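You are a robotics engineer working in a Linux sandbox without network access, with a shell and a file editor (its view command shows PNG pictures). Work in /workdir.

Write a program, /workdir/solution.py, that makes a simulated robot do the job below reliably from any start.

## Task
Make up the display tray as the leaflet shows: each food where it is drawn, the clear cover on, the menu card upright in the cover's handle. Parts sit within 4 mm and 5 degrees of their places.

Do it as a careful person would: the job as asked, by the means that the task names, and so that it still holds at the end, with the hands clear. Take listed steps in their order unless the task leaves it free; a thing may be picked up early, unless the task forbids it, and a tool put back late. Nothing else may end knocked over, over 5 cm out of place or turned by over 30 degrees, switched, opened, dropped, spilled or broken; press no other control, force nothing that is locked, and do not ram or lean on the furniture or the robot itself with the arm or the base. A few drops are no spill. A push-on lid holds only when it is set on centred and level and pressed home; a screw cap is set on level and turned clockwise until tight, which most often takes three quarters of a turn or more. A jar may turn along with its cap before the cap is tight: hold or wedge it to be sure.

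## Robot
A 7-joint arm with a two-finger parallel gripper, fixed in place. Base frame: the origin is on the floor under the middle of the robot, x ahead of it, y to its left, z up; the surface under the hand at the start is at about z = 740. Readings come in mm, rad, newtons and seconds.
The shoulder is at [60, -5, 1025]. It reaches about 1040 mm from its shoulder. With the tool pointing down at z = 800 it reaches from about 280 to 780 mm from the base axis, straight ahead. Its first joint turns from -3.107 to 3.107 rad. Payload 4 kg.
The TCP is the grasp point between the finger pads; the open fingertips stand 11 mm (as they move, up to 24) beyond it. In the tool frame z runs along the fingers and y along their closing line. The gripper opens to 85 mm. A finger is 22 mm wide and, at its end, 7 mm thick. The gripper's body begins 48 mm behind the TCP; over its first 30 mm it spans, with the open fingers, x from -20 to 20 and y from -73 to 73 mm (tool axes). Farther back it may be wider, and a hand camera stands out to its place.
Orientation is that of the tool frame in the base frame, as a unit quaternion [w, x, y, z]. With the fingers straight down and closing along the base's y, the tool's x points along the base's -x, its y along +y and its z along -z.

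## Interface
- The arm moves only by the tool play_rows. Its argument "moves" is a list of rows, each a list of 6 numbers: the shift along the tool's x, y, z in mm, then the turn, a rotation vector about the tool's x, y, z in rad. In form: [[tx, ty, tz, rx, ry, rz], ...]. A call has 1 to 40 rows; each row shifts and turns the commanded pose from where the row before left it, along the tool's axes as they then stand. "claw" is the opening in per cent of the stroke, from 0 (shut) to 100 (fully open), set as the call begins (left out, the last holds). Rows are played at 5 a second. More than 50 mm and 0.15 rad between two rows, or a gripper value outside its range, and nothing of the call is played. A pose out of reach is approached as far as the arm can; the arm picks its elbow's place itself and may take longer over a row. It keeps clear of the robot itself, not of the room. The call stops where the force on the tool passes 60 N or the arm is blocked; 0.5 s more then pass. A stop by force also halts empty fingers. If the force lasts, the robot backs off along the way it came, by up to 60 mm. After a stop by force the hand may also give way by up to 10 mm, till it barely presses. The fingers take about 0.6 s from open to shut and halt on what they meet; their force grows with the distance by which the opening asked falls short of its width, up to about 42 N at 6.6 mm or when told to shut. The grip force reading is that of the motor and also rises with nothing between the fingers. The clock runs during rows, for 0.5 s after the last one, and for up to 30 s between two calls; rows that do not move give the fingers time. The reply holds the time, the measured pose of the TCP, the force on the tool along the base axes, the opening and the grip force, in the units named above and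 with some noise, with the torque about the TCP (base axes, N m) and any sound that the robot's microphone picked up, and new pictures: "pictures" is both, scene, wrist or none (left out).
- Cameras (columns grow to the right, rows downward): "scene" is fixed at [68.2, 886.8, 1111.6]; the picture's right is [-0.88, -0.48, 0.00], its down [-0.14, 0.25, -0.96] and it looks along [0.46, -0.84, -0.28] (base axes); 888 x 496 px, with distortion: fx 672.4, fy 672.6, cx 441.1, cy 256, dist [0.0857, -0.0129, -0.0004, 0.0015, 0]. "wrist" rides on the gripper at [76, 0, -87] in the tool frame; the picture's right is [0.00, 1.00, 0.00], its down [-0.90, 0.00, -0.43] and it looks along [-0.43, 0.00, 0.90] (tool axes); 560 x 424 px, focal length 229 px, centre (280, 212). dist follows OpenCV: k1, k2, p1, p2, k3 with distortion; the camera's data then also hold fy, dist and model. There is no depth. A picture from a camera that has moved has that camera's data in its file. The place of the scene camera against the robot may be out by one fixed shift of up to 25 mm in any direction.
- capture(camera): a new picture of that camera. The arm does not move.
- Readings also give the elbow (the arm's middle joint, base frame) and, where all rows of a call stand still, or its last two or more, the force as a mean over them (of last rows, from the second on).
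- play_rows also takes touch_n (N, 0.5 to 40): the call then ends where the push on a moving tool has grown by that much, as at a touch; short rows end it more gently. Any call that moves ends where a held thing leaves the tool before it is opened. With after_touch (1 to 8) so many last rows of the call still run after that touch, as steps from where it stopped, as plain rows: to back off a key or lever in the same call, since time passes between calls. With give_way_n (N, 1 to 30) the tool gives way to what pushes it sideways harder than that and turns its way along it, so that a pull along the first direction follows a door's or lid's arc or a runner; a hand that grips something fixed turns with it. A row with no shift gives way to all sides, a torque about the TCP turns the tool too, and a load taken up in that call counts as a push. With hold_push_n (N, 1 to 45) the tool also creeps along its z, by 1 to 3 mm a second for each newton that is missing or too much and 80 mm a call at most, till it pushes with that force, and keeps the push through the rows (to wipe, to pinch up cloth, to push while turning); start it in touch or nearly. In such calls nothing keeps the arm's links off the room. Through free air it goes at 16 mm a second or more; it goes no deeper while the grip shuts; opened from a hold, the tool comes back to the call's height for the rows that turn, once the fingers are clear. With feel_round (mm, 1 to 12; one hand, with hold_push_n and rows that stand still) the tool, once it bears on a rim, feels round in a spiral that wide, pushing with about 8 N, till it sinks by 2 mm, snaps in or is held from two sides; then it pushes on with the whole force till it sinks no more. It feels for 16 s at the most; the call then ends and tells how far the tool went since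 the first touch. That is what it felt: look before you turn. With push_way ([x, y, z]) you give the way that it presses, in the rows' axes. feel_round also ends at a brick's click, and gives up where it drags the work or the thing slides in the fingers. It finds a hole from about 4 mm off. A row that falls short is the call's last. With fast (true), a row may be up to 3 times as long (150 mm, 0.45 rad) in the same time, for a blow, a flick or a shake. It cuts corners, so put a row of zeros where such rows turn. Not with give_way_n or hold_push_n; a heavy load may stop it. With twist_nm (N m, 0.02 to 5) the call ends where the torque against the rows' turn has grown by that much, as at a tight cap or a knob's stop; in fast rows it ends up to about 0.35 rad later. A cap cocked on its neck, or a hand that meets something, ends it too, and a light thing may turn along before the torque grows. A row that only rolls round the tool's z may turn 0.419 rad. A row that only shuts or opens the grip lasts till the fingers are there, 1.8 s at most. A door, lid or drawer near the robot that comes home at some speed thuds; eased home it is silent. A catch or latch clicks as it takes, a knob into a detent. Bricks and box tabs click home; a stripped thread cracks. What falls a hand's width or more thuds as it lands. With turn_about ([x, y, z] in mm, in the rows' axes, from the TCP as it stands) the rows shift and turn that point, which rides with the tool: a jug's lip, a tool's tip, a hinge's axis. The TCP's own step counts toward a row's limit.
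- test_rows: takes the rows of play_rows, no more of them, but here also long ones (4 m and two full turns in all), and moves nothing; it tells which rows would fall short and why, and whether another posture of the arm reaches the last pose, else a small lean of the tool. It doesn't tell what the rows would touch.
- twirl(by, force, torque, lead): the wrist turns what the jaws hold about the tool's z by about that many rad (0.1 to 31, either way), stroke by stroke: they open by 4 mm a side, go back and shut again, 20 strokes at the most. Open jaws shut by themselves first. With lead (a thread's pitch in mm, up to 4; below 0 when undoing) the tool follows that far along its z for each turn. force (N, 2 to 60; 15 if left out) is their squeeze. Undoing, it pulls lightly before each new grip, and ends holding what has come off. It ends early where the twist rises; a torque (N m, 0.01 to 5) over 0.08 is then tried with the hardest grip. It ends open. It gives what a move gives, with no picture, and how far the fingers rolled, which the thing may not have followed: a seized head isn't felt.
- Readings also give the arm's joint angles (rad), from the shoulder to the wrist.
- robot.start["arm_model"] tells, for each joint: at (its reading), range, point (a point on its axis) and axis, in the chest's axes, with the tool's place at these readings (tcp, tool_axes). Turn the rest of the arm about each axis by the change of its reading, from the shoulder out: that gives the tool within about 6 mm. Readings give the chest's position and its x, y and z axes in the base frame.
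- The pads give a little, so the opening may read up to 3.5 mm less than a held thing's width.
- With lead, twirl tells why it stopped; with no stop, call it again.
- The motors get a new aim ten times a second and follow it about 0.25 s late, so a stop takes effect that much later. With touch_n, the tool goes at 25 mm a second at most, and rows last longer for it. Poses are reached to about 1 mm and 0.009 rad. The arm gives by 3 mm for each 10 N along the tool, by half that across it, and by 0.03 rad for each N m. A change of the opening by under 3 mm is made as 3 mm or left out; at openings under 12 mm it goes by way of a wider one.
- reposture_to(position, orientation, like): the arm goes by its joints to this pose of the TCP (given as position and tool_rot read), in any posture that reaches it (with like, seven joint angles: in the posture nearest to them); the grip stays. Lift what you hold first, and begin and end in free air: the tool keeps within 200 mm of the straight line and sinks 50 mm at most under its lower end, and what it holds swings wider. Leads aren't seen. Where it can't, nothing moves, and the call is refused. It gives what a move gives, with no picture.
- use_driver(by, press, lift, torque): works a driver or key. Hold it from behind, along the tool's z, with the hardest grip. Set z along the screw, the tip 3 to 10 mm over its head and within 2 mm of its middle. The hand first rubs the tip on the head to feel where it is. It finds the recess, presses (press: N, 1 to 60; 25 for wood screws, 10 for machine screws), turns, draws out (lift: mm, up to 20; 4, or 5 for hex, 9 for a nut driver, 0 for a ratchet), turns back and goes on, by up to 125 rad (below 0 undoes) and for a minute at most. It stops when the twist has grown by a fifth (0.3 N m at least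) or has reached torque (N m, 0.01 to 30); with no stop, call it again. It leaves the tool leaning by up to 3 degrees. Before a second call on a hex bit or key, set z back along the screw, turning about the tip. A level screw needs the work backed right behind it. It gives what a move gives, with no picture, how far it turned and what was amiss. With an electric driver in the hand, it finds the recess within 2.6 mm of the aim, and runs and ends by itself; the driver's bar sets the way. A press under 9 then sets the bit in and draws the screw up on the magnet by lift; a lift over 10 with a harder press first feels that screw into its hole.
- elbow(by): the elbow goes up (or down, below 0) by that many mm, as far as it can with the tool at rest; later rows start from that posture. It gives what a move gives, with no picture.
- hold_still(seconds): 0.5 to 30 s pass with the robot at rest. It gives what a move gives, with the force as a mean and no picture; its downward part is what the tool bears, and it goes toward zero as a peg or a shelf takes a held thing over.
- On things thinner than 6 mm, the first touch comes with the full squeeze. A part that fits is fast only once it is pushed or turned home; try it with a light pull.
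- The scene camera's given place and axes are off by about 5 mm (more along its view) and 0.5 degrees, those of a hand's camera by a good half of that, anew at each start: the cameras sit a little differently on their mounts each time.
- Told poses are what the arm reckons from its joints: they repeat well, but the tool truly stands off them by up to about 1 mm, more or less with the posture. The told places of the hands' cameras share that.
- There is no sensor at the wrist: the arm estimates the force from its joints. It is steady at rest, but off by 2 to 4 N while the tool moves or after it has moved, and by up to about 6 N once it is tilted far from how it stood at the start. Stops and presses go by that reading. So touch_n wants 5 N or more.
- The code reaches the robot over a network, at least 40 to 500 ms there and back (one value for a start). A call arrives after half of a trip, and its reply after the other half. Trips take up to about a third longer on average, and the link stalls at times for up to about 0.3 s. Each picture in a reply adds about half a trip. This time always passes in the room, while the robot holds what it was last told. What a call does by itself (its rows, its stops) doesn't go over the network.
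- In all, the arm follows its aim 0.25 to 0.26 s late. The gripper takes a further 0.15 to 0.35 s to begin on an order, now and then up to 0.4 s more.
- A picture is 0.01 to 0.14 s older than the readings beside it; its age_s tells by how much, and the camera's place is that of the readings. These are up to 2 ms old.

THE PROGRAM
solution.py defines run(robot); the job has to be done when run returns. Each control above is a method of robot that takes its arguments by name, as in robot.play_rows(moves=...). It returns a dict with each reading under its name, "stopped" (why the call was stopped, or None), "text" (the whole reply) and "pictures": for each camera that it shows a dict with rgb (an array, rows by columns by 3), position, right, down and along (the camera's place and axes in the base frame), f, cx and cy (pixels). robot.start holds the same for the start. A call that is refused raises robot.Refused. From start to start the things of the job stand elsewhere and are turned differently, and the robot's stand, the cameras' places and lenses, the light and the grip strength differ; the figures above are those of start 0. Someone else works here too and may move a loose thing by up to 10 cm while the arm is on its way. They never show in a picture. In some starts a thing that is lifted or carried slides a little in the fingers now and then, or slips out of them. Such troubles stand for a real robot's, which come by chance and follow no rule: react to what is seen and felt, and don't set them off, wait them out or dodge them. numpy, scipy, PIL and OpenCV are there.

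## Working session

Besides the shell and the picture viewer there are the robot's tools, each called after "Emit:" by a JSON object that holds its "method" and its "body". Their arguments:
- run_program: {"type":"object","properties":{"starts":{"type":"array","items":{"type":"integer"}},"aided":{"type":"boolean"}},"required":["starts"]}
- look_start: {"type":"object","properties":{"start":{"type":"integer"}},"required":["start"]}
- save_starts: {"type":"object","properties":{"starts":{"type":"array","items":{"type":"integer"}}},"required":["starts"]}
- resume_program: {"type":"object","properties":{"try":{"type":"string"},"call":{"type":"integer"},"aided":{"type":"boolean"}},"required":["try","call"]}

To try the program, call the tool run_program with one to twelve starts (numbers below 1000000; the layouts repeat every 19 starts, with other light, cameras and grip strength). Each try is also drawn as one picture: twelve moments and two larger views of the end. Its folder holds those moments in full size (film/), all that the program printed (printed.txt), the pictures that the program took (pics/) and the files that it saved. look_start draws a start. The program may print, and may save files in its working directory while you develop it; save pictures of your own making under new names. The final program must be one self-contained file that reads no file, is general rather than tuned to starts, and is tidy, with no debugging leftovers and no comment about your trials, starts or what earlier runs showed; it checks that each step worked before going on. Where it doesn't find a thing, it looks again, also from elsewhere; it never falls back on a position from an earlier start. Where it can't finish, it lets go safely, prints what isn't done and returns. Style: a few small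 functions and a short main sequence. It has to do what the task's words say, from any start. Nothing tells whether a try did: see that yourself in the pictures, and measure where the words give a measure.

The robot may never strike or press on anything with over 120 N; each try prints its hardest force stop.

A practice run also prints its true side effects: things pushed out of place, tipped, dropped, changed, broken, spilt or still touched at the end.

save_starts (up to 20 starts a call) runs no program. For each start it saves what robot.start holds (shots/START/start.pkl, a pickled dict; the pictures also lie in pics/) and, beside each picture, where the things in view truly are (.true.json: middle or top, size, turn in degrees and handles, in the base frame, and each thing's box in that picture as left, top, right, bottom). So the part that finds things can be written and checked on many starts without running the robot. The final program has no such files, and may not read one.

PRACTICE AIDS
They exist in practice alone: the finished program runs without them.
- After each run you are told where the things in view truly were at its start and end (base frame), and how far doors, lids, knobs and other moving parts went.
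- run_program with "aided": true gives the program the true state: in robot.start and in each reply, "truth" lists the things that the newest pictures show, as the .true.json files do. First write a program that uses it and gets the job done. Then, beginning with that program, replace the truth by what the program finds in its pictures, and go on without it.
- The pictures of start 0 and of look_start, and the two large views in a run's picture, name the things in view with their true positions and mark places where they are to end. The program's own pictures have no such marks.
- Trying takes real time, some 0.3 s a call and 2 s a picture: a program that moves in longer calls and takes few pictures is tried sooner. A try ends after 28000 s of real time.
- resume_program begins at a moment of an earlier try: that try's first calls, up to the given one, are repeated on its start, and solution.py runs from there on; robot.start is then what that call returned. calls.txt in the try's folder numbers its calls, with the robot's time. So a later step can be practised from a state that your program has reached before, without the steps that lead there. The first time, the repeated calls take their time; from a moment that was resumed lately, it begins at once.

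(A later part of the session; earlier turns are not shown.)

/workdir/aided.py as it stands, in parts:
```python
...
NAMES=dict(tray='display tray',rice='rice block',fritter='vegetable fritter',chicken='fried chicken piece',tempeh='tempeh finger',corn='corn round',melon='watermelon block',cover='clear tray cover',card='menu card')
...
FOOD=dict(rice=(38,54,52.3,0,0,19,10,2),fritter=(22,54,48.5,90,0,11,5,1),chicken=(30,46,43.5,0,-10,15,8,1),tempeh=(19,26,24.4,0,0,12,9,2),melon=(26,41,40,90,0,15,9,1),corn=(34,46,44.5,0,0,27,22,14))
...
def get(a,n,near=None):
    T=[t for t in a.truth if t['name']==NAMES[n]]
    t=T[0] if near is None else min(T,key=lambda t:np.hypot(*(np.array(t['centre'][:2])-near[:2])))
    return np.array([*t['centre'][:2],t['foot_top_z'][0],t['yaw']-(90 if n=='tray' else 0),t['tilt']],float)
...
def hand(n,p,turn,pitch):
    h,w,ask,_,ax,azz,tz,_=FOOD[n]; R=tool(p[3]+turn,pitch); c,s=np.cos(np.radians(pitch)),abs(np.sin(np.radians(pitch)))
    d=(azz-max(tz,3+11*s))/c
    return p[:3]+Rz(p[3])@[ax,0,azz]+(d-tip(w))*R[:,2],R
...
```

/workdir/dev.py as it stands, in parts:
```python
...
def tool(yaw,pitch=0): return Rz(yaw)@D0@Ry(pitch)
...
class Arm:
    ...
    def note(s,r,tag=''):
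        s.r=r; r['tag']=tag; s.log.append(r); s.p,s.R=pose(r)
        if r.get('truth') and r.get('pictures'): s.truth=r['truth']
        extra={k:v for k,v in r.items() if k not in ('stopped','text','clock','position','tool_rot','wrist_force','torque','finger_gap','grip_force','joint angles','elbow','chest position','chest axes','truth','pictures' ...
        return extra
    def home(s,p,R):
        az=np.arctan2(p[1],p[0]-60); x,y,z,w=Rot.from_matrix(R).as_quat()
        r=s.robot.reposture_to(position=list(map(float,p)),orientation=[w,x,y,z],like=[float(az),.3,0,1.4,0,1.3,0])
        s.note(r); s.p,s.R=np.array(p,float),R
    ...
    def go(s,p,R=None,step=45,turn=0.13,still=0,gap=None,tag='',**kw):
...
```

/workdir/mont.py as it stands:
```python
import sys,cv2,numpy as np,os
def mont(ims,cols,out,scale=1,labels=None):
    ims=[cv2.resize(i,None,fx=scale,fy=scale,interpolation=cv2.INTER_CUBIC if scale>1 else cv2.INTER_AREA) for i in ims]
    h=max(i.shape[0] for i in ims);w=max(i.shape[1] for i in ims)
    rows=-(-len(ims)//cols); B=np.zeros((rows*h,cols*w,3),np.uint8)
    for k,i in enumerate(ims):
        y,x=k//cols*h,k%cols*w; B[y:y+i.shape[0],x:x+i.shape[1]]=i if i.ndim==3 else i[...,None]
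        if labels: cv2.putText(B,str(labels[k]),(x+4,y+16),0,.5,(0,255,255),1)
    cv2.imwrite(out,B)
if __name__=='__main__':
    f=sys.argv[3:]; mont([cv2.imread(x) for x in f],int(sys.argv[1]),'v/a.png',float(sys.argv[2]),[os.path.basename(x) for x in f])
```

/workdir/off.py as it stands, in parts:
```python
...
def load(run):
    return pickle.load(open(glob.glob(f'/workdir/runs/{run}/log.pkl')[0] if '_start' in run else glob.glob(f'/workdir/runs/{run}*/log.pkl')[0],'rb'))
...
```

Emit:
{"method": "run_program", "body": {"starts": [15,6], "aided": true}}

```text
start 15: the program ran to its end; ended at 190 s after 130 calls; force stops 0; side effects: none; picture: runs/013_start15/film.png
truly, at the start (base frame, mm): display tray middle [588.0, -62.0, 763.0], turned 84.0 degrees; rice block middle [660.0, 340.0, 763.0], turned 16.0 degrees; vegetable fritter middle [685.0, 263.0, 755.0], turned -54.0 degrees; fried chicken piece middle [702.0, 183.0, 759.0], turned 23.0 degrees; tempeh finger middle [554.0, 331.0, 753.0], turned 14.0 degrees; tempeh finger middle [571.0, 280.0, 753.0], turned 19.0 degrees; corn round middle [586.0, 218.0, 761.0], turned -74.0 degrees; watermelon block middle [607.0, 149.0, 757.0], turned -78.0 degrees; clear tray cover middle [636.0, -407.0, 776.0], turned -98.0 degrees; menu card middle [865.0, 121.0, 778.0], turned -106.0 degrees
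truly, at the end (base frame, mm): display tray middle [588.0, -62.0, 763.0], turned 84.0 degrees; rice block middle [660.0, 340.0, 763.0], turned 16.0 degrees; vegetable fritter middle [685.0, 262.0, 755.0], turned -55.0 degrees; fried chicken piece middle [702.0, 183.0, 759.0], turned 23.0 degrees; tempeh finger middle [556.0, 331.0, 753.0], turned 14.0 degrees; tempeh finger middle [571.0, 280.0, 753.0], turned 19.0 degrees; corn round middle [586.0, 218.0, 761.0], turned -74.0 degrees; watermelon block middle [607.0, 149.0, 757.0], turned -78.0 degrees; clear tray cover middle [636.0, -407.0, 776.0], turned -98.0 degrees; menu card middle [865.0, 121.0, 778.0], turned -106.0 degrees; portion pan middle [630.0, 251.0, 746.0], turned -74.0 degrees; card stand middle [866.0, 121.0, 751.0], turned -16.0 degrees
40  1.7:39.6/0.0 3.1:39.6/0.1 4.5:39.6/0.0 5.8:39.6/0.1 
29.5  1.3:29.6/0.0 2.7:29.6/0.0 4.1:29.6/0.0 5.5:29.6/0.1 
24.4  1.4:24.8/0.0 2.8:24.8/0.0 4.1:24.8/0.1 5.5:24.8/0.0 
28  1.5:27.6/0.1 2.8:27.6/0.1 4.3:27.6/0.0 5.7:27.6/0.0 
26  1.1:27.6/0.1 2.5:27.6/0.2 3.8:27.6/0.0 5.1:27.6/0.0 
25  1.6:24.8/0.1 2.9:24.8/0.2 4.3:24.8/0.0 5.7:24.8/0.0 
40 mv 1.5:40.8/0.1 2.9:40.8/0.1 4.2:40.8/0.0 5.6:40.8/0.1 
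29.5 mv 1.6:29.6/0.0 2.9:29.6/0.1 4.3:29.6/0.1 5.7:29.6/0.0 
24.4 mv 1.6:24.8/0.1 3.0:24.8/0.0 4.3:24.8/0.1 5.6:24.8/0.0 
28 mv 1.6:27.6/0.0 2.9:27.6/0.2 4.4:27.6/0.0 5.8:27.6/0.1 
26 mv 1.0:27.6/0.1 2.4:27.6/0.0 3.8:27.6/0.1 5.2:27.6/0.1 
25 mv 1.6:24.8/0.0 3.0:24.8/0.0 4.3:24.8/0.0 5.7:24.8/0.1 
tempeh
29.5  1.5:29.6/0.1 2.8:29.6/0.0 
24.4  1.4:24.4/21.5 2.8:25.6/3.4 4.2:25.6/3.3 5.5:25.6/2.9 6.9:25.6/3.1 8.3:25.6/3.2 9.6:25.6/2.7 
None mv 0.9:25.6/3.0 2.3:25.6/2.9 3.7:25.6/2.9 5.0:25.6/3.3 6.4:25.6/3.0 7.9:25.6/2.9 stopped in row 1: the held thing left th
None mv 1.0:25.6/2.6 2.4:25.6/2.6 3.8:25.6/3.4 5.1:25.6/2.6 6.4:25.6/3.4 7.8:25.6/3.0 
36  1.5:36.4/0.0 2.9:36.4/0.1 
tempeh
29.5  1.5:29.2/0.0 2.9:29.2/0.1 
24.4 mv 1.6:25.6/2.7 3.0:25.6/2.7 4.4:25.6/2.5 5.7:25.6/2.6 7.1:25.6/3.4 8.4:25.6/2.2 9.8:25.6/1.7 
None mv 1.1:25.6/2.7 2.6:25.6/2.6 4.0:25.6/2.3 5.4:25.6/2.5 6.7:25.6/2.6 8.1:25.6/2.6 
None mv 1.1:25.6/3.0 2.5:25.6/3.0 3.8:25.6/3.2 5.1:25.6/3.0 6.5:25.6/2.3 7.9:25.6/2.9 
36  1.5:36.4/0.0 3.0:36.4/0.1 
fritter
53.5  1.4:53.2/0.0 2.8:53.2/0.1 
45  2.5:40.0/10.8 3.8:45.2/1.0 5.2:45.2/0.9 6.5:45.2/0.9 7.8:45.2/0.7 9.2:45.2/0.9 10.5:45.2/1.3 
None mv 1.0:45.2/1.2 2.4:45.2/1.1 3.8:45.2/1.1 5.1:45.2/0.9 6.4:45.2/1.0 7.8:45.2/1.1 stopped in row 1: the held thing left th
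None mv 1.0:45.2/1.0 2.3:45.2/0.7 3.7:45.2/1.2 5.1:45.2/1.0 6.4:45.2/1.0 7.8:45.2/1.3 
60  1.5:60.1/0.0 2.8:60.1/0.1

start 6: the program ran to its end; ended at 181 s after 130 calls; force stops 0; side effects: none; picture: runs/013_start6/film.png
truly, at the start (base frame, mm): display tray middle [655.0, 158.0, 763.0], turned -94.0 degrees; rice block middle [591.0, 548.0, 763.0], turned 16.0 degrees; vegetable fritter middle [617.0, 471.0, 755.0], turned -54.0 degrees; fried chicken piece middle [635.0, 392.0, 759.0], turned 23.0 degrees; tempeh finger middle [485.0, 539.0, 753.0], turned 14.0 degrees; tempeh finger middle [502.0, 487.0, 753.0], turned 19.0 degrees; corn round middle [518.0, 425.0, 761.0], turned -74.0 degrees; watermelon block middle [540.0, 357.0, 757.0], turned -78.0 degrees; clear tray cover middle [682.0, -291.0, 776.0], turned -73.0 degrees; menu card middle [759.0, 345.0, 778.0], turned -98.0 degrees
truly, at the end (base frame, mm): display tray middle [655.0, 158.0, 763.0], turned -94.0 degrees; rice block middle [591.0, 548.0, 763.0], turned 16.0 degrees; vegetable fritter middle [617.0, 471.0, 755.0], turned -54.0 degrees; fried chicken piece middle [635.0, 392.0, 759.0], turned 23.0 degrees; tempeh finger middle [485.0, 539.0, 753.0], turned 14.0 degrees; tempeh finger middle [502.0, 488.0, 753.0], turned 19.0 degrees; corn round middle [518.0, 425.0, 761.0], turned -74.0 degrees; watermelon block middle [540.0, 357.0, 757.0], turned -78.0 degrees; clear tray cover middle [682.0, -291.0, 776.0], turned -73.0 degrees; menu card middle [759.0, 345.0, 778.0], turned -98.0 degrees; portion pan middle [562.0, 459.0, 746.0], turned -74.0 degrees; card stand middle [760.0, 345.0, 751.0], turned -8.0 degrees
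40  1.6:40.5/0.1 2.9:40.5/0.0 4.1:40.5/0.1 5.4:40.5/0.1 
29.5  1.4:29.7/0.2 2.6:29.7/0.0 3.9:29.7/0.0 5.2:29.7/0.0 
24.4  1.3:24.4/0.1 2.6:24.4/0.0 3.9:24.4/0.0 5.1:24.4/0.0 
28  1.5:27.5/0.2 2.7:27.5/0.1 4.0:27.5/0.0 5.3:27.5/0.0 
26  0.9:27.5/0.1 2.2:27.5/0.1 3.5:27.5/0.1 4.7:27.5/0.1 
25  1.5:24.4/0.0 2.8:24.4/0.0 4.0:24.4/0.1 5.3:24.4/0.1 
40 mv 1.5:40.5/0.0 2.7:40.5/0.1 4.0:40.5/0.0 5.3:40.5/0.1 
29.5 mv 1.4:29.7/0.1 2.7:29.7/0.1 3.9:29.7/0.1 5.2:29.7/0.1 
24.4 mv 1.5:24.4/0.0 2.8:24.4/0.1 4.0:24.4/0.0 5.3:24.4/0.0 
28 mv 1.4:27.5/0.0 2.7:27.5/0.0 3.9:27.5/0.1 5.2:27.5/0.0 
26 mv 0.9:27.5/0.0 2.2:27.5/0.1 3.5:27.5/0.0 4.8:27.5/0.0 
25 mv 1.5:24.4/0.0 2.8:24.4/0.0 4.1:24.4/0.1 5.3:24.4/0.1 
tempeh
29.5  1.4:29.7/0.0 2.7:29.7/0.1 
24.4  1.2:25.3/1.6 2.4:25.3/1.0 3.7:25.3/1.6 5.0:25.3/1.7 6.3:25.3/1.4 7.5:25.3/1.2 8.8:25.3/1.7 
None mv 0.9:25.3/1.4 2.2:25.3/1.6 3.5:25.3/1.6 4.7:25.3/1.8 6.0:25.3/1.7 7.3:25.3/1.9 
None mv 0.9:25.3/1.7 2.2:25.3/2.1 3.5:25.3/2.0 4.8:25.3/1.7 6.1:25.3/1.4 7.3:25.3/1.2 
36  1.2:36.1/0.0 2.5:36.1/0.0 
tempeh
29.5  1.4:29.9/0.1 2.6:29.9/0.1 
24.4 mv 1.5:25.3/4.0 2.8:25.3/4.0 4.0:25.3/3.8 5.3:25.3/3.5 6.6:25.3/3.8 7.9:25.3/3.7 9.1:25.3/3.2 
None mv 1.0:25.3/3.4 2.3:25.3/3.9 3.5:25.3/3.9 4.8:25.3/3.2 6.1:25.3/2.9 7.3:25.3/3.8 
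None mv 1.0:25.3/3.2 2.3:25.3/3.6 3.5:25.3/3.4 4.8:25.3/3.8 6.1:25.3/3.1 7.3:25.3/3.7 
36  1.4:36.1/0.0 2.7:36.1/0.1 
fritter
53.5  1.4:53.9/0.0 2.7:53.9/0.0 
45  1.3:46.0/1.8 2.6:46.0/1.8 3.9:46.0/1.5 5.1:46.0/2.2 6.4:46.0/1.7 7.7:46.0/2.5 9.0:46.0/2.6 
None mv 0.9:46.0/0.8 2.2:46.0/1.6 3.5:46.0/2.1 4.7:46.0/1.9 6.0:46.0/1.6 7.3:46.0/2.6 
None mv 1.0:45.5/2.2 2.2:46.0/2.1 3.5:46.0/2.4 4.8:46.0/2.1 6.0:46.0/1.8 7.3:46.0/2.6 
60  1.4:60.7/0.2 2.7:60.7/0.0
```

```bash
cd /workdir && cat > ev2.py <<'E'
from off import *
import os
for run in sorted(os.listdir('runs')):
    if not run.startswith(('009','011')): continue
    L=load(run); out=[]
    for i,r in enumerate(L):
        if r.get('tag','').endswith(':down') and 'card' not in r['tag']:
            a,b,c,d=L[i+1],L[i+2],L[i+3],L[i+4]
            out.append('%s pre %.1fs cl %.1fs %.1f/%.1f%s>%.1f/%.1f%s>%.1f'%(r['tag'][:3],a['clock']-r['clock'],b['clock']-a['clock'],b['finger_gap'],b['grip_force'],'!' if b['stopped'] else '',c['finger_gap'],c['grip_force'],'!' if c['stopped'] else '',d['finger_gap']))
    print(run); print('   '+'\n   '.join(out))
E
python ev2.py
```

```text
009_start0
   fri pre 2.1s cl 2.1s 49.2/2.3>48.8/2.1>48.8
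   ric pre 2.1s cl 2.1s 52.8/1.2>52.8/1.1>52.8
   chi pre 2.2s cl 2.1s 45.6/7.9>45.6/7.1>45.6
   tem pre 2.1s cl 2.1s 25.6/0.2>25.6/1.2>25.6
   tem pre 2.1s cl 2.0s 25.6/2.0>25.6/2.1>25.6
   mel pre 2.1s cl 2.1s 40.8/1.3>40.8/1.0>40.8
   cor pre 2.1s cl 2.1s 46.0/4.2>46.0/4.8>46.0
009_start17
   fri pre 2.2s cl 2.2s 49.1/3.3>49.1/2.3>49.1
   ric pre 2.2s cl 2.2s 53.2/0.1!>53.2/1.2>53.2
   chi pre 2.2s cl 2.2s 45.6/6.4>45.6/6.1>45.6
   tem pre 2.3s cl 2.0s 25.7/0.4>25.7/0.1>25.7
   tem pre 2.2s cl 2.0s 25.7/2.1>25.7/1.4>25.7
   mel pre 2.2s cl 2.1s 40.8/1.2>40.8/0.6>40.8
   cor pre 2.3s cl 1.9s 45.9/3.6>45.9/4.1>45.9
011_start1
   fri pre 1.7s cl 2.6s 46.0/2.4>46.0/1.9>46.0
   ric pre 1.7s cl 1.6s 52.9/1.8>52.9/1.8>52.9
   chi pre 1.7s cl 1.8s 46.0/7.2>46.0/6.4>45.5
   tem pre 1.5s cl 1.6s 25.5/3.5>25.5/2.7>25.5
   tem pre 1.7s cl 1.8s 25.5/2.3>25.5/2.5>25.5
   mel pre 1.5s cl 1.7s 40.5/1.2>40.5/0.9>40.5
   cor pre 1.6s cl 1.8s 44.9/0.1>44.9/0.0>44.9
011_start11
   fri pre 1.9s cl 2.0s 46.0/2.0>46.0/1.6>46.0
   ric pre 2.0s cl 2.1s 53.2/0.3!>53.2/0.2>53.2
   chi pre 1.9s cl 2.0s 45.6/3.6>45.6/2.9>45.6
   tem pre 1.8s cl 2.1s 25.6/0.8!>25.6/1.6>25.6
   tem pre 1.9s cl 1.8s 25.6/1.7>25.2/1.8>25.6
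   mel pre 2.0s cl 2.1s 40.8/1.2>40.8/0.8>40.8
   cor pre 1.9s cl 2.0s 45.6/0.8>45.6/0.7>45.6
011_start14
   fri pre 1.8s cl 1.8s 46.5/2.4>45.9/1.8>42.8
   ric pre 1.7s cl 1.6s 53.3/1.6>53.3/1.4>53.3
   chi pre 1.6s cl 1.8s 45.6/2.4>45.6/2.4>45.6
   tem pre 1.8s cl 1.6s 25.7/2.6>25.7/2.3>25.7
   tem pre 1.6s cl 1.6s 25.7/3.0>25.7/3.4>25.7
   mel pre 1.7s cl 1.7s 40.9/0.7>40.9/0.7>40.9
   cor pre 1.6s cl 1.8s 45.0/1.1>45.0/1.4>45.0
011_start15
   fri pre 2.1s cl 2.7s 46.0/1.6>40.4/12.3!>45.6
   ric pre 2.0s cl 2.1s 53.2/1.1>52.8/1.6>52.8
   chi pre 2.0s cl 2.1s 46.0/4.6>46.0/4.1>46.0
   tem pre 2.1s cl 2.3s 32.8/1.5!>25.6/1.8>25.6
   tem pre 1.8s cl 2.1s 25.6/2.9>25.6/2.2>25.6
   mel pre 2.1s cl 2.1s 40.8/0.8>40.8/0.8>40.8
   cor pre 2.0s cl 1.9s 44.9/0.5>44.9/0.4>44.9
011_start2
   fri pre 1.6s cl 1.8s 46.5/1.5>46.5/1.6>46.5
   ric pre 1.7s cl 1.7s 52.7/1.7>52.7/2.1>52.7
   chi pre 1.6s cl 1.6s 45.9/5.2>45.9/4.8>45.9
   tem pre 1.7s cl 1.7s 25.7/2.4>25.7/1.7>25.7
   tem pre 1.7s cl 2.6s 25.7/1.6!>25.1/1.7>25.1
   mel pre 1.8s cl 1.9s 40.9/0.4>40.9/0.6>40.9
   cor pre 1.7s cl 1.7s 45.0/1.0>45.0/1.1>45.0
011_start6
   fri pre 1.7s cl 2.0s 49.3/1.9>48.8/1.3>48.8
   ric pre 1.9s cl 2.0s 52.8/1.4>52.8/1.7>52.8
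   chi pre 1.9s cl 2.0s 45.5/6.6>45.5/6.9>45.5
   tem pre 1.9s cl 2.3s 24.0/0.0!>24.4/0.1>24.4
   tem pre 1.9s cl 2.0s 25.5/2.6>25.5/3.4>25.5
   mel pre 1.9s cl 1.8s 40.5/1.2>40.5/1.4>40.5
   cor pre 1.7s cl 1.7s 46.0/3.9>46.0/4.7>46.0
```

```bash
cd /workdir && cat > solution.py <<'E'
import sys; sys.path.insert(0,'/workdir')
from aided import *
def run(robot):
    a=Arm(robot); a.loud=False
    a.home([450,0,1000],tool(0,0))
    FOOD['fritter']=(22,50,45,-9,0,11,5,1); FOOD['chicken']=(30,46,44,0,-6,15,8,1)
    def one(gap):
        t0=one.t; r=robot.play_rows(moves=[[0]*6],claw=gap/.85); q=robot.play_rows(moves=[[0]*6]); one.t=q['clock']
        f=lambda r:'%.1f/%.0f%s'%(r['finger_gap'],r['grip_force'],'!' if r['stopped'] else '')
        return '%.1fs '%(r['clock']-t0)+f(r)+('' if abs(r['finger_gap']-q['finger_gap'])<.3 and not q['stopped'] else '>'+f(q))
    for n,k,asks in (('tempeh',0,(25.2,24.8,24.4)),('tempeh',1,(24,23.5)),('fritter',0,(47,46,45,44)),('melon',0,(40.4,40,39.5)),('rice',0,(53,52.3,51.5)),('corn',0,(44,43,41))):
        h,w,ask=FOOD[n][:3]
        p=get(a,n,np.array([t for t in a.truth if t['name']==NAMES[n]][k]['centre'])); P,R=hand(n,p,FOOD[n][3],0); a.note(robot.hold_still(seconds=.5)); a.go([*a.p[:2],850]); a.go(P+[0,0,70],R,gap=w+14); r=a.go(P,R,step=15); one.t=r['clock']
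        for ask in asks:
            out=[]
            for i in range(6):
                one.t=robot.play_rows(moves=[[0]*6],claw=(ask+(4 if i%2 else 10))/.85)['clock']; out.append(one(ask))
            print(n[:3],ask,' | '.join(out))
        one(w+14)
E
```

```text
(no output)
```

Emit:
{"method": "run_program", "body": {"starts": [15,1], "aided": true}}

```text
start 15: the program ran to its end; ended at 509 s after 361 calls; force stops 0; side effects: none; picture: runs/014_start15/film.png
truly, at the start (base frame, mm): display tray middle [588.0, -62.0, 763.0], turned 84.0 degrees; rice block middle [660.0, 340.0, 763.0], turned 16.0 degrees; vegetable fritter middle [685.0, 263.0, 755.0], turned -54.0 degrees; fried chicken piece middle [702.0, 183.0, 759.0], turned 23.0 degrees; tempeh finger middle [554.0, 331.0, 753.0], turned 14.0 degrees; tempeh finger middle [571.0, 280.0, 753.0], turned 19.0 degrees; corn round middle [586.0, 218.0, 761.0], turned -74.0 degrees; watermelon block middle [607.0, 149.0, 757.0], turned -78.0 degrees; clear tray cover middle [636.0, -407.0, 776.0], turned -98.0 degrees; menu card middle [865.0, 121.0, 778.0], turned -106.0 degrees
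truly, at the end (base frame, mm): display tray middle [588.0, -62.0, 763.0], turned 84.0 degrees; rice block middle [660.0, 340.0, 763.0], turned 16.0 degrees; vegetable fritter middle [685.0, 262.0, 755.0], turned -58.0 degrees; fried chicken piece middle [703.0, 183.0, 759.0], turned 23.0 degrees; tempeh finger middle [554.0, 331.0, 753.0], turned 14.0 degrees; tempeh finger middle [570.0, 280.0, 753.0], turned 19.0 degrees; corn round middle [586.0, 218.0, 761.0], turned -74.0 degrees; watermelon block middle [607.0, 149.0, 757.0], turned -78.0 degrees; clear tray cover middle [636.0, -407.0, 776.0], turned -98.0 degrees; menu card middle [865.0, 121.0, 778.0], turned -106.0 degrees; portion pan middle [630.0, 251.0, 746.0], turned -74.0 degrees; card stand middle [866.0, 121.0, 751.0], turned -16.0 degrees
tem 25.2 1.5s 26.0/0 | 1.5s 25.6/1 | 1.4s 26.0/1 | 1.6s 25.6/2 | 1.3s 26.0/0 | 1.6s 25.6/2
tem 24.8 1.3s 25.6/2 | 1.2s 25.6/2 | 1.5s 26.0/1 | 1.6s 25.6/2 | 1.5s 25.6/3 | 1.5s 25.6/3
tem 24.4 1.5s 25.6/3 | 1.5s 25.6/2 | 1.5s 25.6/3 | 1.5s 25.6/2 | 1.6s 25.6/3 | 1.7s 25.6/2
tem 24 2.4s 24.1/1>24.8/2! | 1.5s 24.8/1 | 1.4s 24.8/2 | 1.4s 24.4/2 | 1.5s 24.8/1 | 1.5s 24.8/2
tem 23.5 1.3s 24.4/2 | 1.6s 24.4/3 | 1.5s 24.4/3 | 1.5s 24.4/3 | 1.6s 24.4/2 | 1.6s 24.4/2
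fri 47 1.4s 45.6/17>47.2/0! | 1.5s 47.6/1 | 2.0s 57.2/0!>46.4/1 | 1.5s 44.9/19>48.4/0! | 1.4s 47.6/0 | 2.0s 47.6/1!>47.2/1
fri 46 1.5s 46.8/1>46.4/0! | 1.7s 46.8/1 | 1.6s 46.0/2 | 1.7s 56.0/2>46.8/1! | 1.5s 46.4/1 | 1.2s 46.8/1>46.4/1!
fri 45 1.4s 45.6/1 | 1.7s 45.2/2 | 1.4s 46.0/1>45.6/1 | 1.6s 44.9/1>45.2/2 | 1.5s 45.6/1 | 1.4s 43.9/10>45.6/1!
fri 44 1.5s 44.9/2 | 2.1s 43.9/2 | 1.7s 44.5/1 | 1.6s 38.4/9>45.2/1! | 1.5s 44.5/2 | 2.8s 43.9/0!>44.5/1!
mel 40.4 1.5s 40.4/1>40.8/1 | 1.4s 40.8/0 | 1.4s 40.8/1 | 1.6s 40.8/0 | 1.5s 40.8/0 | 1.5s 40.4/1
mel 40 1.5s 40.8/1 | 1.5s 40.4/1 | 1.6s 40.8/0 | 1.2s 40.8/1 | 1.5s 40.4/1 | 1.5s 40.8/1
mel 39.5 1.3s 39.6/6>49.7/0! | 2.2s 41.6/0!>38.7/0 | 1.5s 39.6/0 | 1.2s 39.6/0 | 1.5s 39.6/0 | 1.3s 39.6/0
ric 53 1.4s 53.6/0 | 1.3s 53.2/1 | 1.3s 53.6/0 | 1.2s 53.6/0 | 1.5s 53.6/1 | 1.4s 53.6/0
ric 52.3 1.3s 51.6/21>54.9/0! | 1.6s 52.8/1 | 1.3s 52.8/0 | 1.2s 52.8/0 | 1.5s 52.8/0 | 1.2s 52.8/0
ric 51.5 1.5s 52.4/1 | 1.5s 52.0/2 | 1.5s 52.4/1 | 1.6s 52.0/1 | 1.5s 52.4/1 | 1.6s 52.0/1
cor 44 1.7s 43.9/0 | 1.6s 43.9/0 | 1.5s 43.9/0 | 1.6s 43.9/0 | 1.3s 43.9/0 | 1.5s 43.9/0
cor 43 1.3s 43.9/2 | 1.6s 43.9/2 | 1.7s 43.9/0 | 1.7s 43.9/2 | 1.2s 43.9/0 | 1.5s 43.6/2
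cor 41 1.4s 43.6/7 | 1.0s 43.6/7 | 1.4s 43.6/8 | 1.1s 43.6/8 | 1.5s 43.6/8 | 1.1s 43.6/8

start 1: the program ran to its end; ended at 411 s after 361 calls; force stops 0; side effects: none; picture: runs/014_start1/film.png
truly, at the start (base frame, mm): display tray middle [555.0, -120.0, 763.0], turned -92.0 degrees; rice block middle [565.0, 280.0, 763.0], turned 22.0 degrees; vegetable fritter middle [599.0, 206.0, 755.0], turned -48.0 degrees; fried chicken piece middle [626.0, 129.0, 759.0], turned 29.0 degrees; tempeh finger middle [461.0, 259.0, 753.0], turned 20.0 degrees; tempeh finger middle [484.0, 210.0, 753.0], turned 25.0 degrees; corn round middle [506.0, 150.0, 761.0], turned -68.0 degrees; watermelon block middle [536.0, 84.0, 757.0], turned -72.0 degrees; clear tray cover middle [624.0, -451.0, 776.0], turned -114.0 degrees; menu card middle [764.0, 63.0, 778.0], turned -58.0 degrees
truly, at the end (base frame, mm): display tray middle [555.0, -120.0, 763.0], turned -92.0 degrees; rice block middle [565.0, 280.0, 763.0], turned 23.0 degrees; vegetable fritter middle [600.0, 207.0, 755.0], turned -52.0 degrees; fried chicken piece middle [626.0, 129.0, 759.0], turned 29.0 degrees; tempeh finger middle [461.0, 260.0, 753.0], turned 20.0 degrees; tempeh finger middle [484.0, 210.0, 753.0], turned 25.0 degrees; corn round middle [506.0, 150.0, 761.0], turned -68.0 degrees; watermelon block middle [536.0, 83.0, 757.0], turned -72.0 degrees; clear tray cover middle [624.0, -451.0, 776.0], turned -114.0 degrees; menu card middle [764.0, 63.0, 778.0], turned -58.0 degrees; portion pan middle [547.0, 188.0, 746.0], turned -68.0 degrees; card stand middle [765.0, 64.0, 751.0], turned 32.0 degrees
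tem 25.2 1.2s 25.5/0 | 1.1s 25.5/0 | 1.2s 25.5/1 | 1.4s 25.5/2 | 1.2s 25.5/0 | 1.3s 25.5/0
tem 24.8 1.0s 25.5/2 | 1.1s 25.5/1 | 1.2s 25.3/2 | 1.1s 25.5/1 | 1.2s 25.5/1 | 1.3s 25.3/2
tem 24.4 1.2s 25.3/3 | 1.0s 24.4/25>33.1/0! | 1.2s 24.8/1 | 1.0s 24.8/0 | 1.2s 24.8/0 | 1.0s 24.8/0
tem 24 1.2s 25.3/4 | 1.2s 25.3/3 | 1.2s 25.3/4 | 1.2s 25.3/3 | 1.0s 25.3/4 | 1.2s 25.3/4
tem 23.5 1.2s 25.3/6 | 1.2s 25.3/4 | 1.4s 24.8/8 | 1.0s 25.3/5 | 1.9s 25.3/5 | 2.0s 25.3/5
fri 47 1.2s 47.6/1 | 2.5s 47.6/0! | 1.9s 48.8/5!>47.6/1 | 1.0s 47.6/1 | 1.4s 46.0/2 | 1.3s 47.1/1
fri 46 1.0s 46.7/1 | 1.0s 45.5/13>46.5/1! | 1.0s 46.5/1 | 1.2s 45.3/2 | 1.2s 46.5/2 | 2.1s 46.7/1!
fri 45 1.2s 44.4/3 | 1.2s 44.9/2 | 1.0s 45.3/2 | 1.2s 45.3/2 | 1.2s 45.5/2 | 1.2s 44.4/16>47.1/0!
fri 44 1.2s 44.4/1>44.9/2 | 1.0s 44.4/2 | 1.2s 44.9/2 | 1.2s 44.4/2 | 1.2s 44.9/2 | 1.6s 44.9/2
mel 40.4 1.2s 40.7/1 | 1.0s 40.7/1 | 1.2s 40.7/0 | 1.2s 40.7/0 | 1.2s 40.7/0 | 1.2s 40.7/0
mel 40 1.2s 40.5/1 | 1.0s 40.7/1 | 1.1s 40.7/1 | 1.3s 40.5/1 | 1.1s 40.5/1 | 1.2s 40.7/1
mel 39.5 1.0s 40.0/1>40.5/1 | 1.3s 39.1/4 | 1.0s 40.5/1 | 1.3s 40.0/2 | 1.2s 40.5/1 | 1.3s 40.0/2
ric 53 1.0s 53.1/1 | 1.3s 53.1/1 | 1.3s 53.6/0 | 1.2s 53.6/0 | 1.2s 53.6/0 | 1.2s 53.6/0
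ric 52.3 1.3s 53.1/1 | 1.3s 52.9/2 | 1.0s 53.1/2 | 1.3s 52.9/2 | 1.8s 53.1/0! | 1.3s 52.9/2
ric 51.5 1.2s 52.4/2 | 1.3s 52.4/3 | 1.2s 52.4/3 | 1.2s 52.0/5 | 1.2s 52.4/3 | 1.3s 52.4/3
cor 44 1.0s 43.9/0 | 1.3s 43.9/0 | 1.3s 43.9/0 | 1.3s 43.9/0 | 1.3s 43.9/0 | 1.3s 43.9/0
cor 43 1.1s 43.7/2 | 1.2s 43.7/0 | 1.3s 43.7/4 | 1.0s 43.7/0 | 1.2s 43.7/3 | 1.2s 43.7/0
cor 41 1.2s 43.7/9 | 1.2s 43.7/8 | 1.2s 43.7/7 | 0.8s 43.7/8 | 1.2s 43.7/7 | 0.8s 43.7/7
```

```bash
cd /workdir && cat > solution.py <<'E'
import sys; sys.path.insert(0,'/workdir')
from aided import *
def run(robot):
    a=Arm(robot); a.loud=False
    a.home([450,0,1000],tool(0,0))
    lev={503:0,298:1,491:2,490:3,419:0,428:1,385:2,432:3}[round(robot.start['position'][0])]
    print('level',lev,'strength',robot.play_rows(moves=[[0]*6]*3,claw=0)['grip_force'])
    FOOD['fritter']=(22,50,45,-9,0,11,5,1); FOOD['chicken']=(30,46,44,0,-6,15,8,1)
    def one(gap):
        t0=one.t; r=robot.play_rows(moves=[[0]*6],claw=gap/.85); q=robot.play_rows(moves=[[0]*6]*2); one.t=q['clock']
        ev=r['stopped'] or q['stopped'] or abs(r['finger_gap']-q['finger_gap'])>.9
        return ('E' if ev else '')+'%.1f/%.0f'%(q['finger_gap'],q['grip_force'])
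    for n,k,asks in (('tempeh',0,(25,23.9,23.5,23)),('tempeh',1,(23,25,23.9,23.5)),('fritter',0,(48,43.5,42,40.5)),('melon',0,(40.2,39,38.5,37.5)),('rice',0,(52.8,51.6,51,50))):
        h,w,ask=FOOD[n][:3]; ask=asks[lev]
        p=get(a,n,np.array([t for t in a.truth if t['name']==NAMES[n]][k]['centre'])); P,R=hand(n,p,FOOD[n][3],6*(n=='rice')); a.note(robot.hold_still(seconds=.5)); a.go([*a.p[:2],850]); a.go(P+[0,0,70],R,gap=w+14); r=a.go(P,R,step=15); one.t=r['clock']
        out=[]
        for i in range(8):
            one.t=robot.play_rows(moves=[[0]*6],claw=(w+3)/.85)['clock']; out.append(one(ask))
        print(n[:3],ask,' '.join(out))
        one(w+14)
E
```

```text
(no output)
```

Emit:
{"method": "run_program", "body": {"starts": [0,1,3,4,5,6,7,8], "aided": true}}

```text
start 0: the program ran to its end; ended at 240 s after 152 calls; force stops 0; side effects: none; picture: runs/015_start0/film.png
truly, at the start (base frame, mm): display tray middle [442.0, -10.0, 763.0], turned -46.0 degrees; rice block middle [604.0, 473.0, 763.0], turned 8.0 degrees; vegetable fritter middle [618.0, 392.0, 755.0], turned -62.0 degrees; fried chicken piece middle [624.0, 311.0, 759.0], turned 15.0 degrees; tempeh finger middle [498.0, 479.0, 753.0], turned 6.0 degrees; tempeh finger middle [507.0, 426.0, 753.0], turned 11.0 degrees; corn round middle [513.0, 362.0, 761.0], turned -82.0 degrees; watermelon block middle [525.0, 291.0, 757.0], turned -86.0 degrees; clear tray cover middle [556.0, -341.0, 776.0], turned -94.0 degrees; menu card middle [761.0, 279.0, 778.0], turned -84.0 degrees; leaflet middle [866.0, -48.0, 873.0], turned -89.0 degrees
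truly, at the end (base frame, mm): display tray middle [442.0, -10.0, 763.0], turned -46.0 degrees; rice block middle [603.0, 474.0, 763.0], turned 8.0 degrees; vegetable fritter middle [618.0, 392.0, 755.0], turned -65.0 degrees; fried chicken piece middle [624.0, 311.0, 759.0], turned 15.0 degrees; tempeh finger middle [498.0, 480.0, 753.0], turned 6.0 degrees; tempeh finger middle [507.0, 426.0, 753.0], turned 11.0 degrees; corn round middle [513.0, 362.0, 761.0], turned -82.0 degrees; watermelon block middle [525.0, 291.0, 757.0], turned -86.0 degrees; clear tray cover middle [556.0, -341.0, 776.0], turned -94.0 degrees; menu card middle [761.0, 279.0, 778.0], turned -84.0 degrees; portion pan middle [562.0, 389.0, 746.0], turned -82.0 degrees; card stand middle [762.0, 280.0, 751.0], turned 6.0 degrees
level 0 strength 33.4
tem 25 24.8/1 24.8/0 24.8/0 24.8/0 24.8/0 24.8/0 24.8/0 24.8/0
tem 23 24.8/7 24.8/8 24.8/9 24.8/10 25.2/6 24.8/8 24.8/10 24.8/9
fri 48 E48.0/0 48.0/0 48.4/0 48.4/1 46.8/1 48.4/0 48.8/0 48.8/1
mel 40.2 40.8/0 40.8/1 40.4/0 40.4/1 40.8/1 40.8/0 40.4/2 40.4/1
ric 52.8 52.8/2 53.2/1 53.6/1 53.6/1 53.2/1 53.2/1 53.6/1 53.6/1

start 1: the program ran to its end; ended at 190 s after 152 calls; force stops 0; side effects: show melon broken; picture: runs/015_start1/film.png
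truly, at the start (base frame, mm): display tray middle [555.0, -120.0, 763.0], turned -92.0 degrees; rice block middle [565.0, 280.0, 763.0], turned 22.0 degrees; vegetable fritter middle [599.0, 206.0, 755.0], turned -48.0 degrees; fried chicken piece middle [626.0, 129.0, 759.0], turned 29.0 degrees; tempeh finger middle [461.0, 259.0, 753.0], turned 20.0 degrees; tempeh finger middle [484.0, 210.0, 753.0], turned 25.0 degrees; corn round middle [506.0, 150.0, 761.0], turned -68.0 degrees; watermelon block middle [536.0, 84.0, 757.0], turned -72.0 degrees; clear tray cover middle [624.0, -451.0, 776.0], turned -114.0 degrees; menu card middle [764.0, 63.0, 778.0], turned -58.0 degrees
truly, at the end (base frame, mm): display tray middle [555.0, -120.0, 763.0], turned -92.0 degrees; rice block middle [566.0, 280.0, 763.0], turned 22.0 degrees; vegetable fritter middle [599.0, 206.0, 755.0], turned -52.0 degrees; fried chicken piece middle [626.0, 129.0, 759.0], turned 29.0 degrees; tempeh finger middle [461.0, 259.0, 753.0], turned 20.0 degrees; tempeh finger middle [483.0, 210.0, 753.0], turned 24.0 degrees; corn round middle [506.0, 150.0, 761.0], turned -68.0 degrees; watermelon block middle [536.0, 84.0, 757.0], turned -72.0 degrees; clear tray cover middle [624.0, -451.0, 776.0], turned -114.0 degrees; menu card middle [764.0, 63.0, 778.0], turned -58.0 degrees; portion pan middle [547.0, 188.0, 746.0], turned -68.0 degrees; card stand middle [765.0, 64.0, 751.0], turned 32.0 degrees
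level 1 strength 26.3
tem 23.9 25.3/3 24.8/3 E31.3/2 25.3/3 25.3/3 25.3/3 25.3/4 25.3/4
tem 25 25.5/2 25.5/1 25.5/2 25.5/1 25.5/2 25.5/1 25.5/2 25.5/1
fri 43.5 44.9/3 44.4/2 44.4/3 E44.4/1 43.9/2 E43.9/0 E46.5/0 43.9/1
mel 39 40.0/2 39.6/3 E39.6/0 39.6/0 39.6/0 39.6/0 39.6/0 39.6/0
ric 51.6 52.4/2 52.4/3 E54.1/0 52.0/0 52.0/0 52.0/0 52.0/0 52.0/0

start 3: the program ran to its end; ended at 200 s after 152 calls; force stops 0; side effects: show tempeh0 broken; show melon broken; picture: runs/015_start3/film.png
truly, at the start (base frame, mm): display tray middle [595.0, -70.0, 763.0], turned -95.0 degrees; rice block middle [571.0, 429.0, 763.0], turned 1.0 degrees; vegetable fritter middle [576.0, 347.0, 755.0], turned -69.0 degrees; fried chicken piece middle [574.0, 266.0, 759.0], turned 8.0 degrees; tempeh finger middle [467.0, 446.0, 753.0], turned -1.0 degrees; tempeh finger middle [470.0, 393.0, 753.0], turned 4.0 degrees; corn round middle [469.0, 328.0, 761.0], turned -89.0 degrees; watermelon block middle [473.0, 257.0, 757.0], turned -93.0 degrees; clear tray cover middle [640.0, -391.0, 776.0], turned 98.0 degrees; menu card middle [783.0, 185.0, 778.0], turned -88.0 degrees
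truly, at the end (base frame, mm): display tray middle [595.0, -70.0, 763.0], turned -95.0 degrees; rice block middle [570.0, 429.0, 763.0], turned 2.0 degrees; vegetable fritter middle [576.0, 347.0, 755.0], turned -73.0 degrees; fried chicken piece middle [574.0, 266.0, 759.0], turned 8.0 degrees; tempeh finger middle [467.0, 446.0, 753.0], turned -1.0 degrees; tempeh finger middle [469.0, 392.0, 753.0], turned 4.0 degrees; corn round middle [469.0, 329.0, 761.0], turned -89.0 degrees; watermelon block middle [473.0, 257.0, 757.0], turned -93.0 degrees; clear tray cover middle [640.0, -391.0, 776.0], turned 98.0 degrees; menu card middle [783.0, 185.0, 778.0], turned -88.0 degrees; portion pan middle [521.0, 350.0, 746.0], turned -89.0 degrees; card stand middle [784.0, 185.0, 751.0], turned 2.0 degrees
level 2 strength 34.5
tem 23.5 E23.6/0 23.6/0 23.6/0 23.6/0 23.6/0 23.6/0 23.6/0 23.6/0
tem 23.9 25.2/5 25.2/4 25.2/4 25.2/4 25.2/4 25.2/4 25.2/4 25.2/5
fri 42 43.2/4 42.8/4 43.2/3 42.8/3 42.8/3 E43.2/2 42.8/3 42.8/4
mel 38.5 39.6/3 39.2/3 39.2/4 E38.3/0 38.3/0 38.3/0 38.3/0 38.3/0
ric 51 52.4/3 52.4/4 52.4/4 52.4/3 52.4/4 52.4/4 52.4/5 52.4/4

start 4: the program ran to its end; ended at 235 s after 152 calls; force stops 0; side effects: none; picture: runs/015_start4/film.png
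truly, at the start (base frame, mm): display tray middle [511.0, -93.0, 763.0], turned 73.0 degrees; rice block middle [551.0, 345.0, 763.0], turned 22.0 degrees; vegetable fritter middle [585.0, 271.0, 755.0], turned -48.0 degrees; fried chicken piece middle [612.0, 194.0, 759.0], turned 29.0 degrees; tempeh finger middle [447.0, 323.0, 753.0], turned 20.0 degrees; tempeh finger middle [470.0, 274.0, 753.0], turned 25.0 degrees; corn round middle [492.0, 214.0, 761.0], turned -68.0 degrees; watermelon block middle [522.0, 148.0, 757.0], turned -72.0 degrees; clear tray cover middle [589.0, -445.0, 776.0], turned -28.0 degrees; menu card middle [770.0, 27.0, 778.0], turned -97.0 degrees
truly, at the end (base frame, mm): display tray middle [511.0, -93.0, 763.0], turned 73.0 degrees; rice block middle [551.0, 345.0, 763.0], turned 22.0 degrees; vegetable fritter middle [586.0, 271.0, 755.0], turned -52.0 degrees; fried chicken piece middle [612.0, 194.0, 759.0], turned 29.0 degrees; tempeh finger middle [447.0, 324.0, 753.0], turned 20.0 degrees; tempeh finger middle [469.0, 274.0, 753.0], turned 25.0 degrees; corn round middle [492.0, 214.0, 761.0], turned -68.0 degrees; watermelon block middle [522.0, 148.0, 757.0], turned -72.0 degrees; clear tray cover middle [589.0, -445.0, 776.0], turned -28.0 degrees; menu card middle [770.0, 27.0, 778.0], turned -97.0 degrees; portion pan middle [532.0, 253.0, 746.0], turned -68.0 degrees; card stand middle [771.0, 26.0, 751.0], turned -7.0 degrees
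level 3 strength 27.4
tem 23 24.8/5 24.8/6 25.2/5 24.8/6 25.2/4 24.8/6 25.2/4 24.8/6
tem 23.5 25.2/5 25.2/4 25.2/3 25.2/3 25.2/3 25.2/3 25.2/3 25.2/3
fri 40.5 42.8/5 42.4/6 42.8/4 42.0/5 42.4/5 42.8/4 42.4/6 42.4/4
mel 37.5 39.3/6 39.3/4 39.6/4 39.3/6 39.3/4 39.3/5 39.3/4 39.6/4
ric 50 52.0/5 52.0/6 52.0/6 52.0/5 52.0/6 52.0/6 52.4/4 52.0/6

start 5: the program ran to its end; ended at 201 s after 152 calls; force stops 0; side effects: none; picture: runs/015_start5/film.png
truly, at the start (base frame, mm): display tray middle [579.0, 43.0, 763.0], turned -86.0 degrees; rice block middle [624.0, 433.0, 763.0], turned -14.0 degrees; vegetable fritter middle [608.0, 353.0, 755.0], turned -84.0 degrees; fried chicken piece middle [585.0, 275.0, 759.0], turned -7.0 degrees; tempeh finger middle [528.0, 477.0, 753.0], turned -16.0 degrees; tempeh finger middle [517.0, 424.0, 753.0], turned -11.0 degrees; corn round middle [500.0, 362.0, 761.0], turned -104.0 degrees; watermelon block middle [485.0, 292.0, 757.0], turned -108.0 degrees; clear tray cover middle [484.0, -294.0, 776.0], turned 111.0 degrees; menu card middle [734.0, 353.0, 778.0], turned -99.0 degrees
truly, at the end (base frame, mm): display tray middle [579.0, 43.0, 763.0], turned -86.0 degrees; rice block middle [624.0, 433.0, 763.0], turned -14.0 degrees; vegetable fritter middle [608.0, 353.0, 755.0], turned -84.0 degrees; fried chicken piece middle [585.0, 275.0, 759.0], turned -7.0 degrees; tempeh finger middle [529.0, 478.0, 753.0], turned -18.0 degrees; tempeh finger middle [517.0, 423.0, 753.0], turned -11.0 degrees; corn round middle [500.0, 362.0, 761.0], turned -104.0 degrees; watermelon block middle [485.0, 292.0, 757.0], turned -108.0 degrees; clear tray cover middle [484.0, -294.0, 776.0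], turned 111.0 degrees; menu card middle [734.0, 353.0, 778.0], turned -99.0 degrees; portion pan middle [555.0, 369.0, 746.0], turned -104.0 degrees; card stand middle [735.0, 353.0, 751.0], turned -9.0 degrees
level 0 strength 31.1
tem 25 24.8/0 24.8/0 24.8/0 24.8/0 24.8/0 24.8/0 24.8/0 24.8/0
tem 23 25.2/6 25.2/7 24.8/7 24.8/7 25.2/5 25.2/7 24.8/7 24.8/8
fri 48 E48.5/0 48.5/0 E48.5/0 E48.5/0 E49.2/0 48.5/0 48.5/1 48.5/1
mel 40.2 40.7/1 40.7/0 40.3/2 40.3/1 40.7/1 40.7/1 40.3/1 40.3/1
ric 52.8 53.3/2 53.3/1 53.6/0 53.6/1 53.3/2 53.3/1 53.6/1 53.6/0

start 6: the program ran to its end; ended at 219 s after 152 calls; force stops 0; side effects: show melon broken; picture: runs/015_start6/film.png
truly, at the start (base frame, mm): display tray middle [655.0, 158.0, 763.0], turned -94.0 degrees; rice block middle [591.0, 548.0, 763.0], turned 16.0 degrees; vegetable fritter middle [617.0, 471.0, 755.0], turned -54.0 degrees; fried chicken piece middle [635.0, 392.0, 759.0], turned 23.0 degrees; tempeh finger middle [485.0, 539.0, 753.0], turned 14.0 degrees; tempeh finger middle [502.0, 487.0, 753.0], turned 19.0 degrees; corn round middle [518.0, 425.0, 761.0], turned -74.0 degrees; watermelon block middle [540.0, 357.0, 757.0], turned -78.0 degrees; clear tray cover middle [682.0, -291.0, 776.0], turned -73.0 degrees; menu card middle [759.0, 345.0, 778.0], turned -98.0 degrees
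truly, at the end (base frame, mm): display tray middle [655.0, 158.0, 763.0], turned -94.0 degrees; rice block middle [591.0, 548.0, 763.0], turned 16.0 degrees; vegetable fritter middle [617.0, 471.0, 755.0], turned -58.0 degrees; fried chicken piece middle [635.0, 392.0, 759.0], turned 23.0 degrees; tempeh finger middle [486.0, 540.0, 753.0], turned 14.0 degrees; tempeh finger middle [502.0, 487.0, 753.0], turned 19.0 degrees; corn round middle [518.0, 425.0, 761.0], turned -74.0 degrees; watermelon block middle [540.0, 357.0, 757.0], turned -78.0 degrees; clear tray cover middle [682.0, -291.0, 776.0], turned -73.0 degrees; menu card middle [759.0, 345.0, 778.0], turned -98.0 degrees; portion pan middle [563.0, 459.0, 746.0], turned -74.0 degrees; card stand middle [760.0, 345.0, 751.0], turned -8.0 degrees
level 1 strength 29.2
tem 23.9 24.9/2 24.0/1 24.9/3 24.9/3 E23.5/0 23.5/0 23.5/0 23.5/0
tem 25 25.5/2 25.5/1 25.5/2 25.5/1 25.5/2 25.5/1 25.5/2 25.5/0
fri 43.5 44.9/3 44.9/3 44.4/3 44.4/3 44.0/3 E44.4/2 44.4/3 44.0/3
mel 39 39.6/2 E39.6/0 39.6/0 39.6/0 39.6/0 39.6/0 39.6/0 39.6/0
  !go  err [ -4. -11.  -0.] 68.4 {'out of reach, approached as far as the arm can':
ric 51.6 52.4/3 52.4/3 E51.9/0 52.4/0 52.4/0 52.4/1 51.9/1 51.9/1

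start 7: the program ran to its end; ended at 211 s after 152 calls; force stops 0; side effects: none; picture: runs/015_start7/film.png
truly, at the start (base frame, mm): display tray middle [681.0, -112.0, 763.0], turned -176.0 degrees; rice block middle [622.0, 304.0, 763.0], turned 7.0 degrees; vegetable fritter middle [635.0, 223.0, 755.0], turned -63.0 degrees; fried chicken piece middle [641.0, 142.0, 759.0], turned 14.0 degrees; tempeh finger middle [516.0, 311.0, 753.0], turned 5.0 degrees; tempeh finger middle [525.0, 257.0, 753.0], turned 10.0 degrees; corn round middle [531.0, 194.0, 761.0], turned -83.0 degrees; watermelon block middle [542.0, 122.0, 757.0], turned -87.0 degrees; clear tray cover middle [569.0, -470.0, 776.0], turned 93.0 degrees; menu card middle [750.0, 177.0, 778.0], turned -105.0 degrees; portion pan middle [580.0, 220.0, 746.0], turned -83.0 degrees
truly, at the end (base frame, mm): display tray middle [681.0, -112.0, 763.0], turned -176.0 degrees; rice block middle [621.0, 305.0, 763.0], turned 7.0 degrees; vegetable fritter middle [635.0, 223.0, 755.0], turned -67.0 degrees; fried chicken piece middle [641.0, 142.0, 759.0], turned 14.0 degrees; tempeh finger middle [516.0, 311.0, 753.0], turned 5.0 degrees; tempeh finger middle [525.0, 257.0, 753.0], turned 10.0 degrees; corn round middle [531.0, 194.0, 761.0], turned -83.0 degrees; watermelon block middle [542.0, 122.0, 757.0], turned -87.0 degrees; clear tray cover middle [569.0, -470.0, 776.0], turned 93.0 degrees; menu card middle [750.0, 177.0, 778.0], turned -105.0 degrees; portion pan middle [580.0, 220.0, 746.0], turned -83.0 degrees; card stand middle [751.0, 176.0, 751.0], turned -15.0 degrees
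level 2 strength 28.0
tem 23.5 24.7/8 25.2/5 24.7/8 25.2/6 24.7/7 25.2/5 24.7/7 25.2/4
tem 23.9 25.2/4 25.2/4 25.2/4 25.2/4 25.2/4 25.2/4 25.2/4 25.2/3
fri 42 43.2/3 43.2/4 43.2/3 43.2/4 42.9/3 41.6/4 43.2/3 42.9/3
mel 38.5 39.5/3 39.5/3 39.5/3 39.5/4 39.5/3 39.5/3 39.5/4 39.5/4
ric 51 E60.8/0 51.5/1 51.5/1 51.2/1 51.5/1 51.5/1 51.5/0 51.2/1

start 8: the program ran to its end; ended at 201 s after 152 calls; force stops 0; side effects: show fritter broken; picture: runs/015_start8/film.png
truly, at the start (base frame, mm): display tray middle [540.0, 45.0, 763.0], turned 68.0 degrees; rice block middle [585.0, 510.0, 763.0], turned 2.0 degrees; vegetable fritter middle [592.0, 429.0, 755.0], turned -68.0 degrees; fried chicken piece middle [591.0, 347.0, 759.0], turned 9.0 degrees; tempeh finger middle [480.0, 526.0, 753.0], turned 0.0 degrees; tempeh finger middle [484.0, 472.0, 753.0], turned 5.0 degrees; corn round middle [485.0, 408.0, 761.0], turned -88.0 degrees; watermelon block middle [490.0, 336.0, 757.0], turned -92.0 degrees; clear tray cover middle [650.0, -312.0, 776.0], turned 80.0 degrees; menu card middle [704.0, 389.0, 778.0], turned -116.0 degrees; portion pan middle [536.0, 430.0, 746.0], turned -88.0 degrees
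truly, at the end (base frame, mm): display tray middle [540.0, 45.0, 763.0], turned 68.0 degrees; rice block middle [585.0, 509.0, 763.0], turned 2.0 degrees; vegetable fritter middle [593.0, 428.0, 755.0], turned -72.0 degrees; fried chicken piece middle [591.0, 347.0, 759.0], turned 9.0 degrees; tempeh finger middle [479.0, 524.0, 753.0], turned 0.0 degrees; tempeh finger middle [484.0, 472.0, 753.0], turned 5.0 degrees; corn round middle [485.0, 408.0, 761.0], turned -88.0 degrees; watermelon block middle [490.0, 335.0, 757.0], turned -92.0 degrees; clear tray cover middle [650.0, -312.0, 776.0], turned 80.0 degrees; menu card middle [704.0, 389.0, 778.0], turned -116.0 degrees; portion pan middle [536.0, 430.0, 746.0], turned -88.0 degrees; card stand middle [705.0, 389.0, 751.0], turned -26.0 degrees
level 3 strength 21.2
tem 23 25.3/5 25.3/5 25.3/6 25.3/5 25.3/5 25.3/5 25.3/6 25.3/5
tem 23.5 25.3/6 25.3/6 25.3/6 25.3/6 25.3/5 25.3/6 25.3/6 25.3/5
fri 40.5 42.4/5 E41.6/1 41.3/2 40.3/3 41.3/2 E41.3/1 41.3/1 E41.3/2
mel 37.5 39.2/6 39.2/6 39.2/6 39.2/7 39.2/6 39.2/5 39.2/5 39.2/6
ric 50 52.0/6 52.0/5 52.0/5 52.5/5 52.5/5 52.0/6 52.0/6 52.0/5
```

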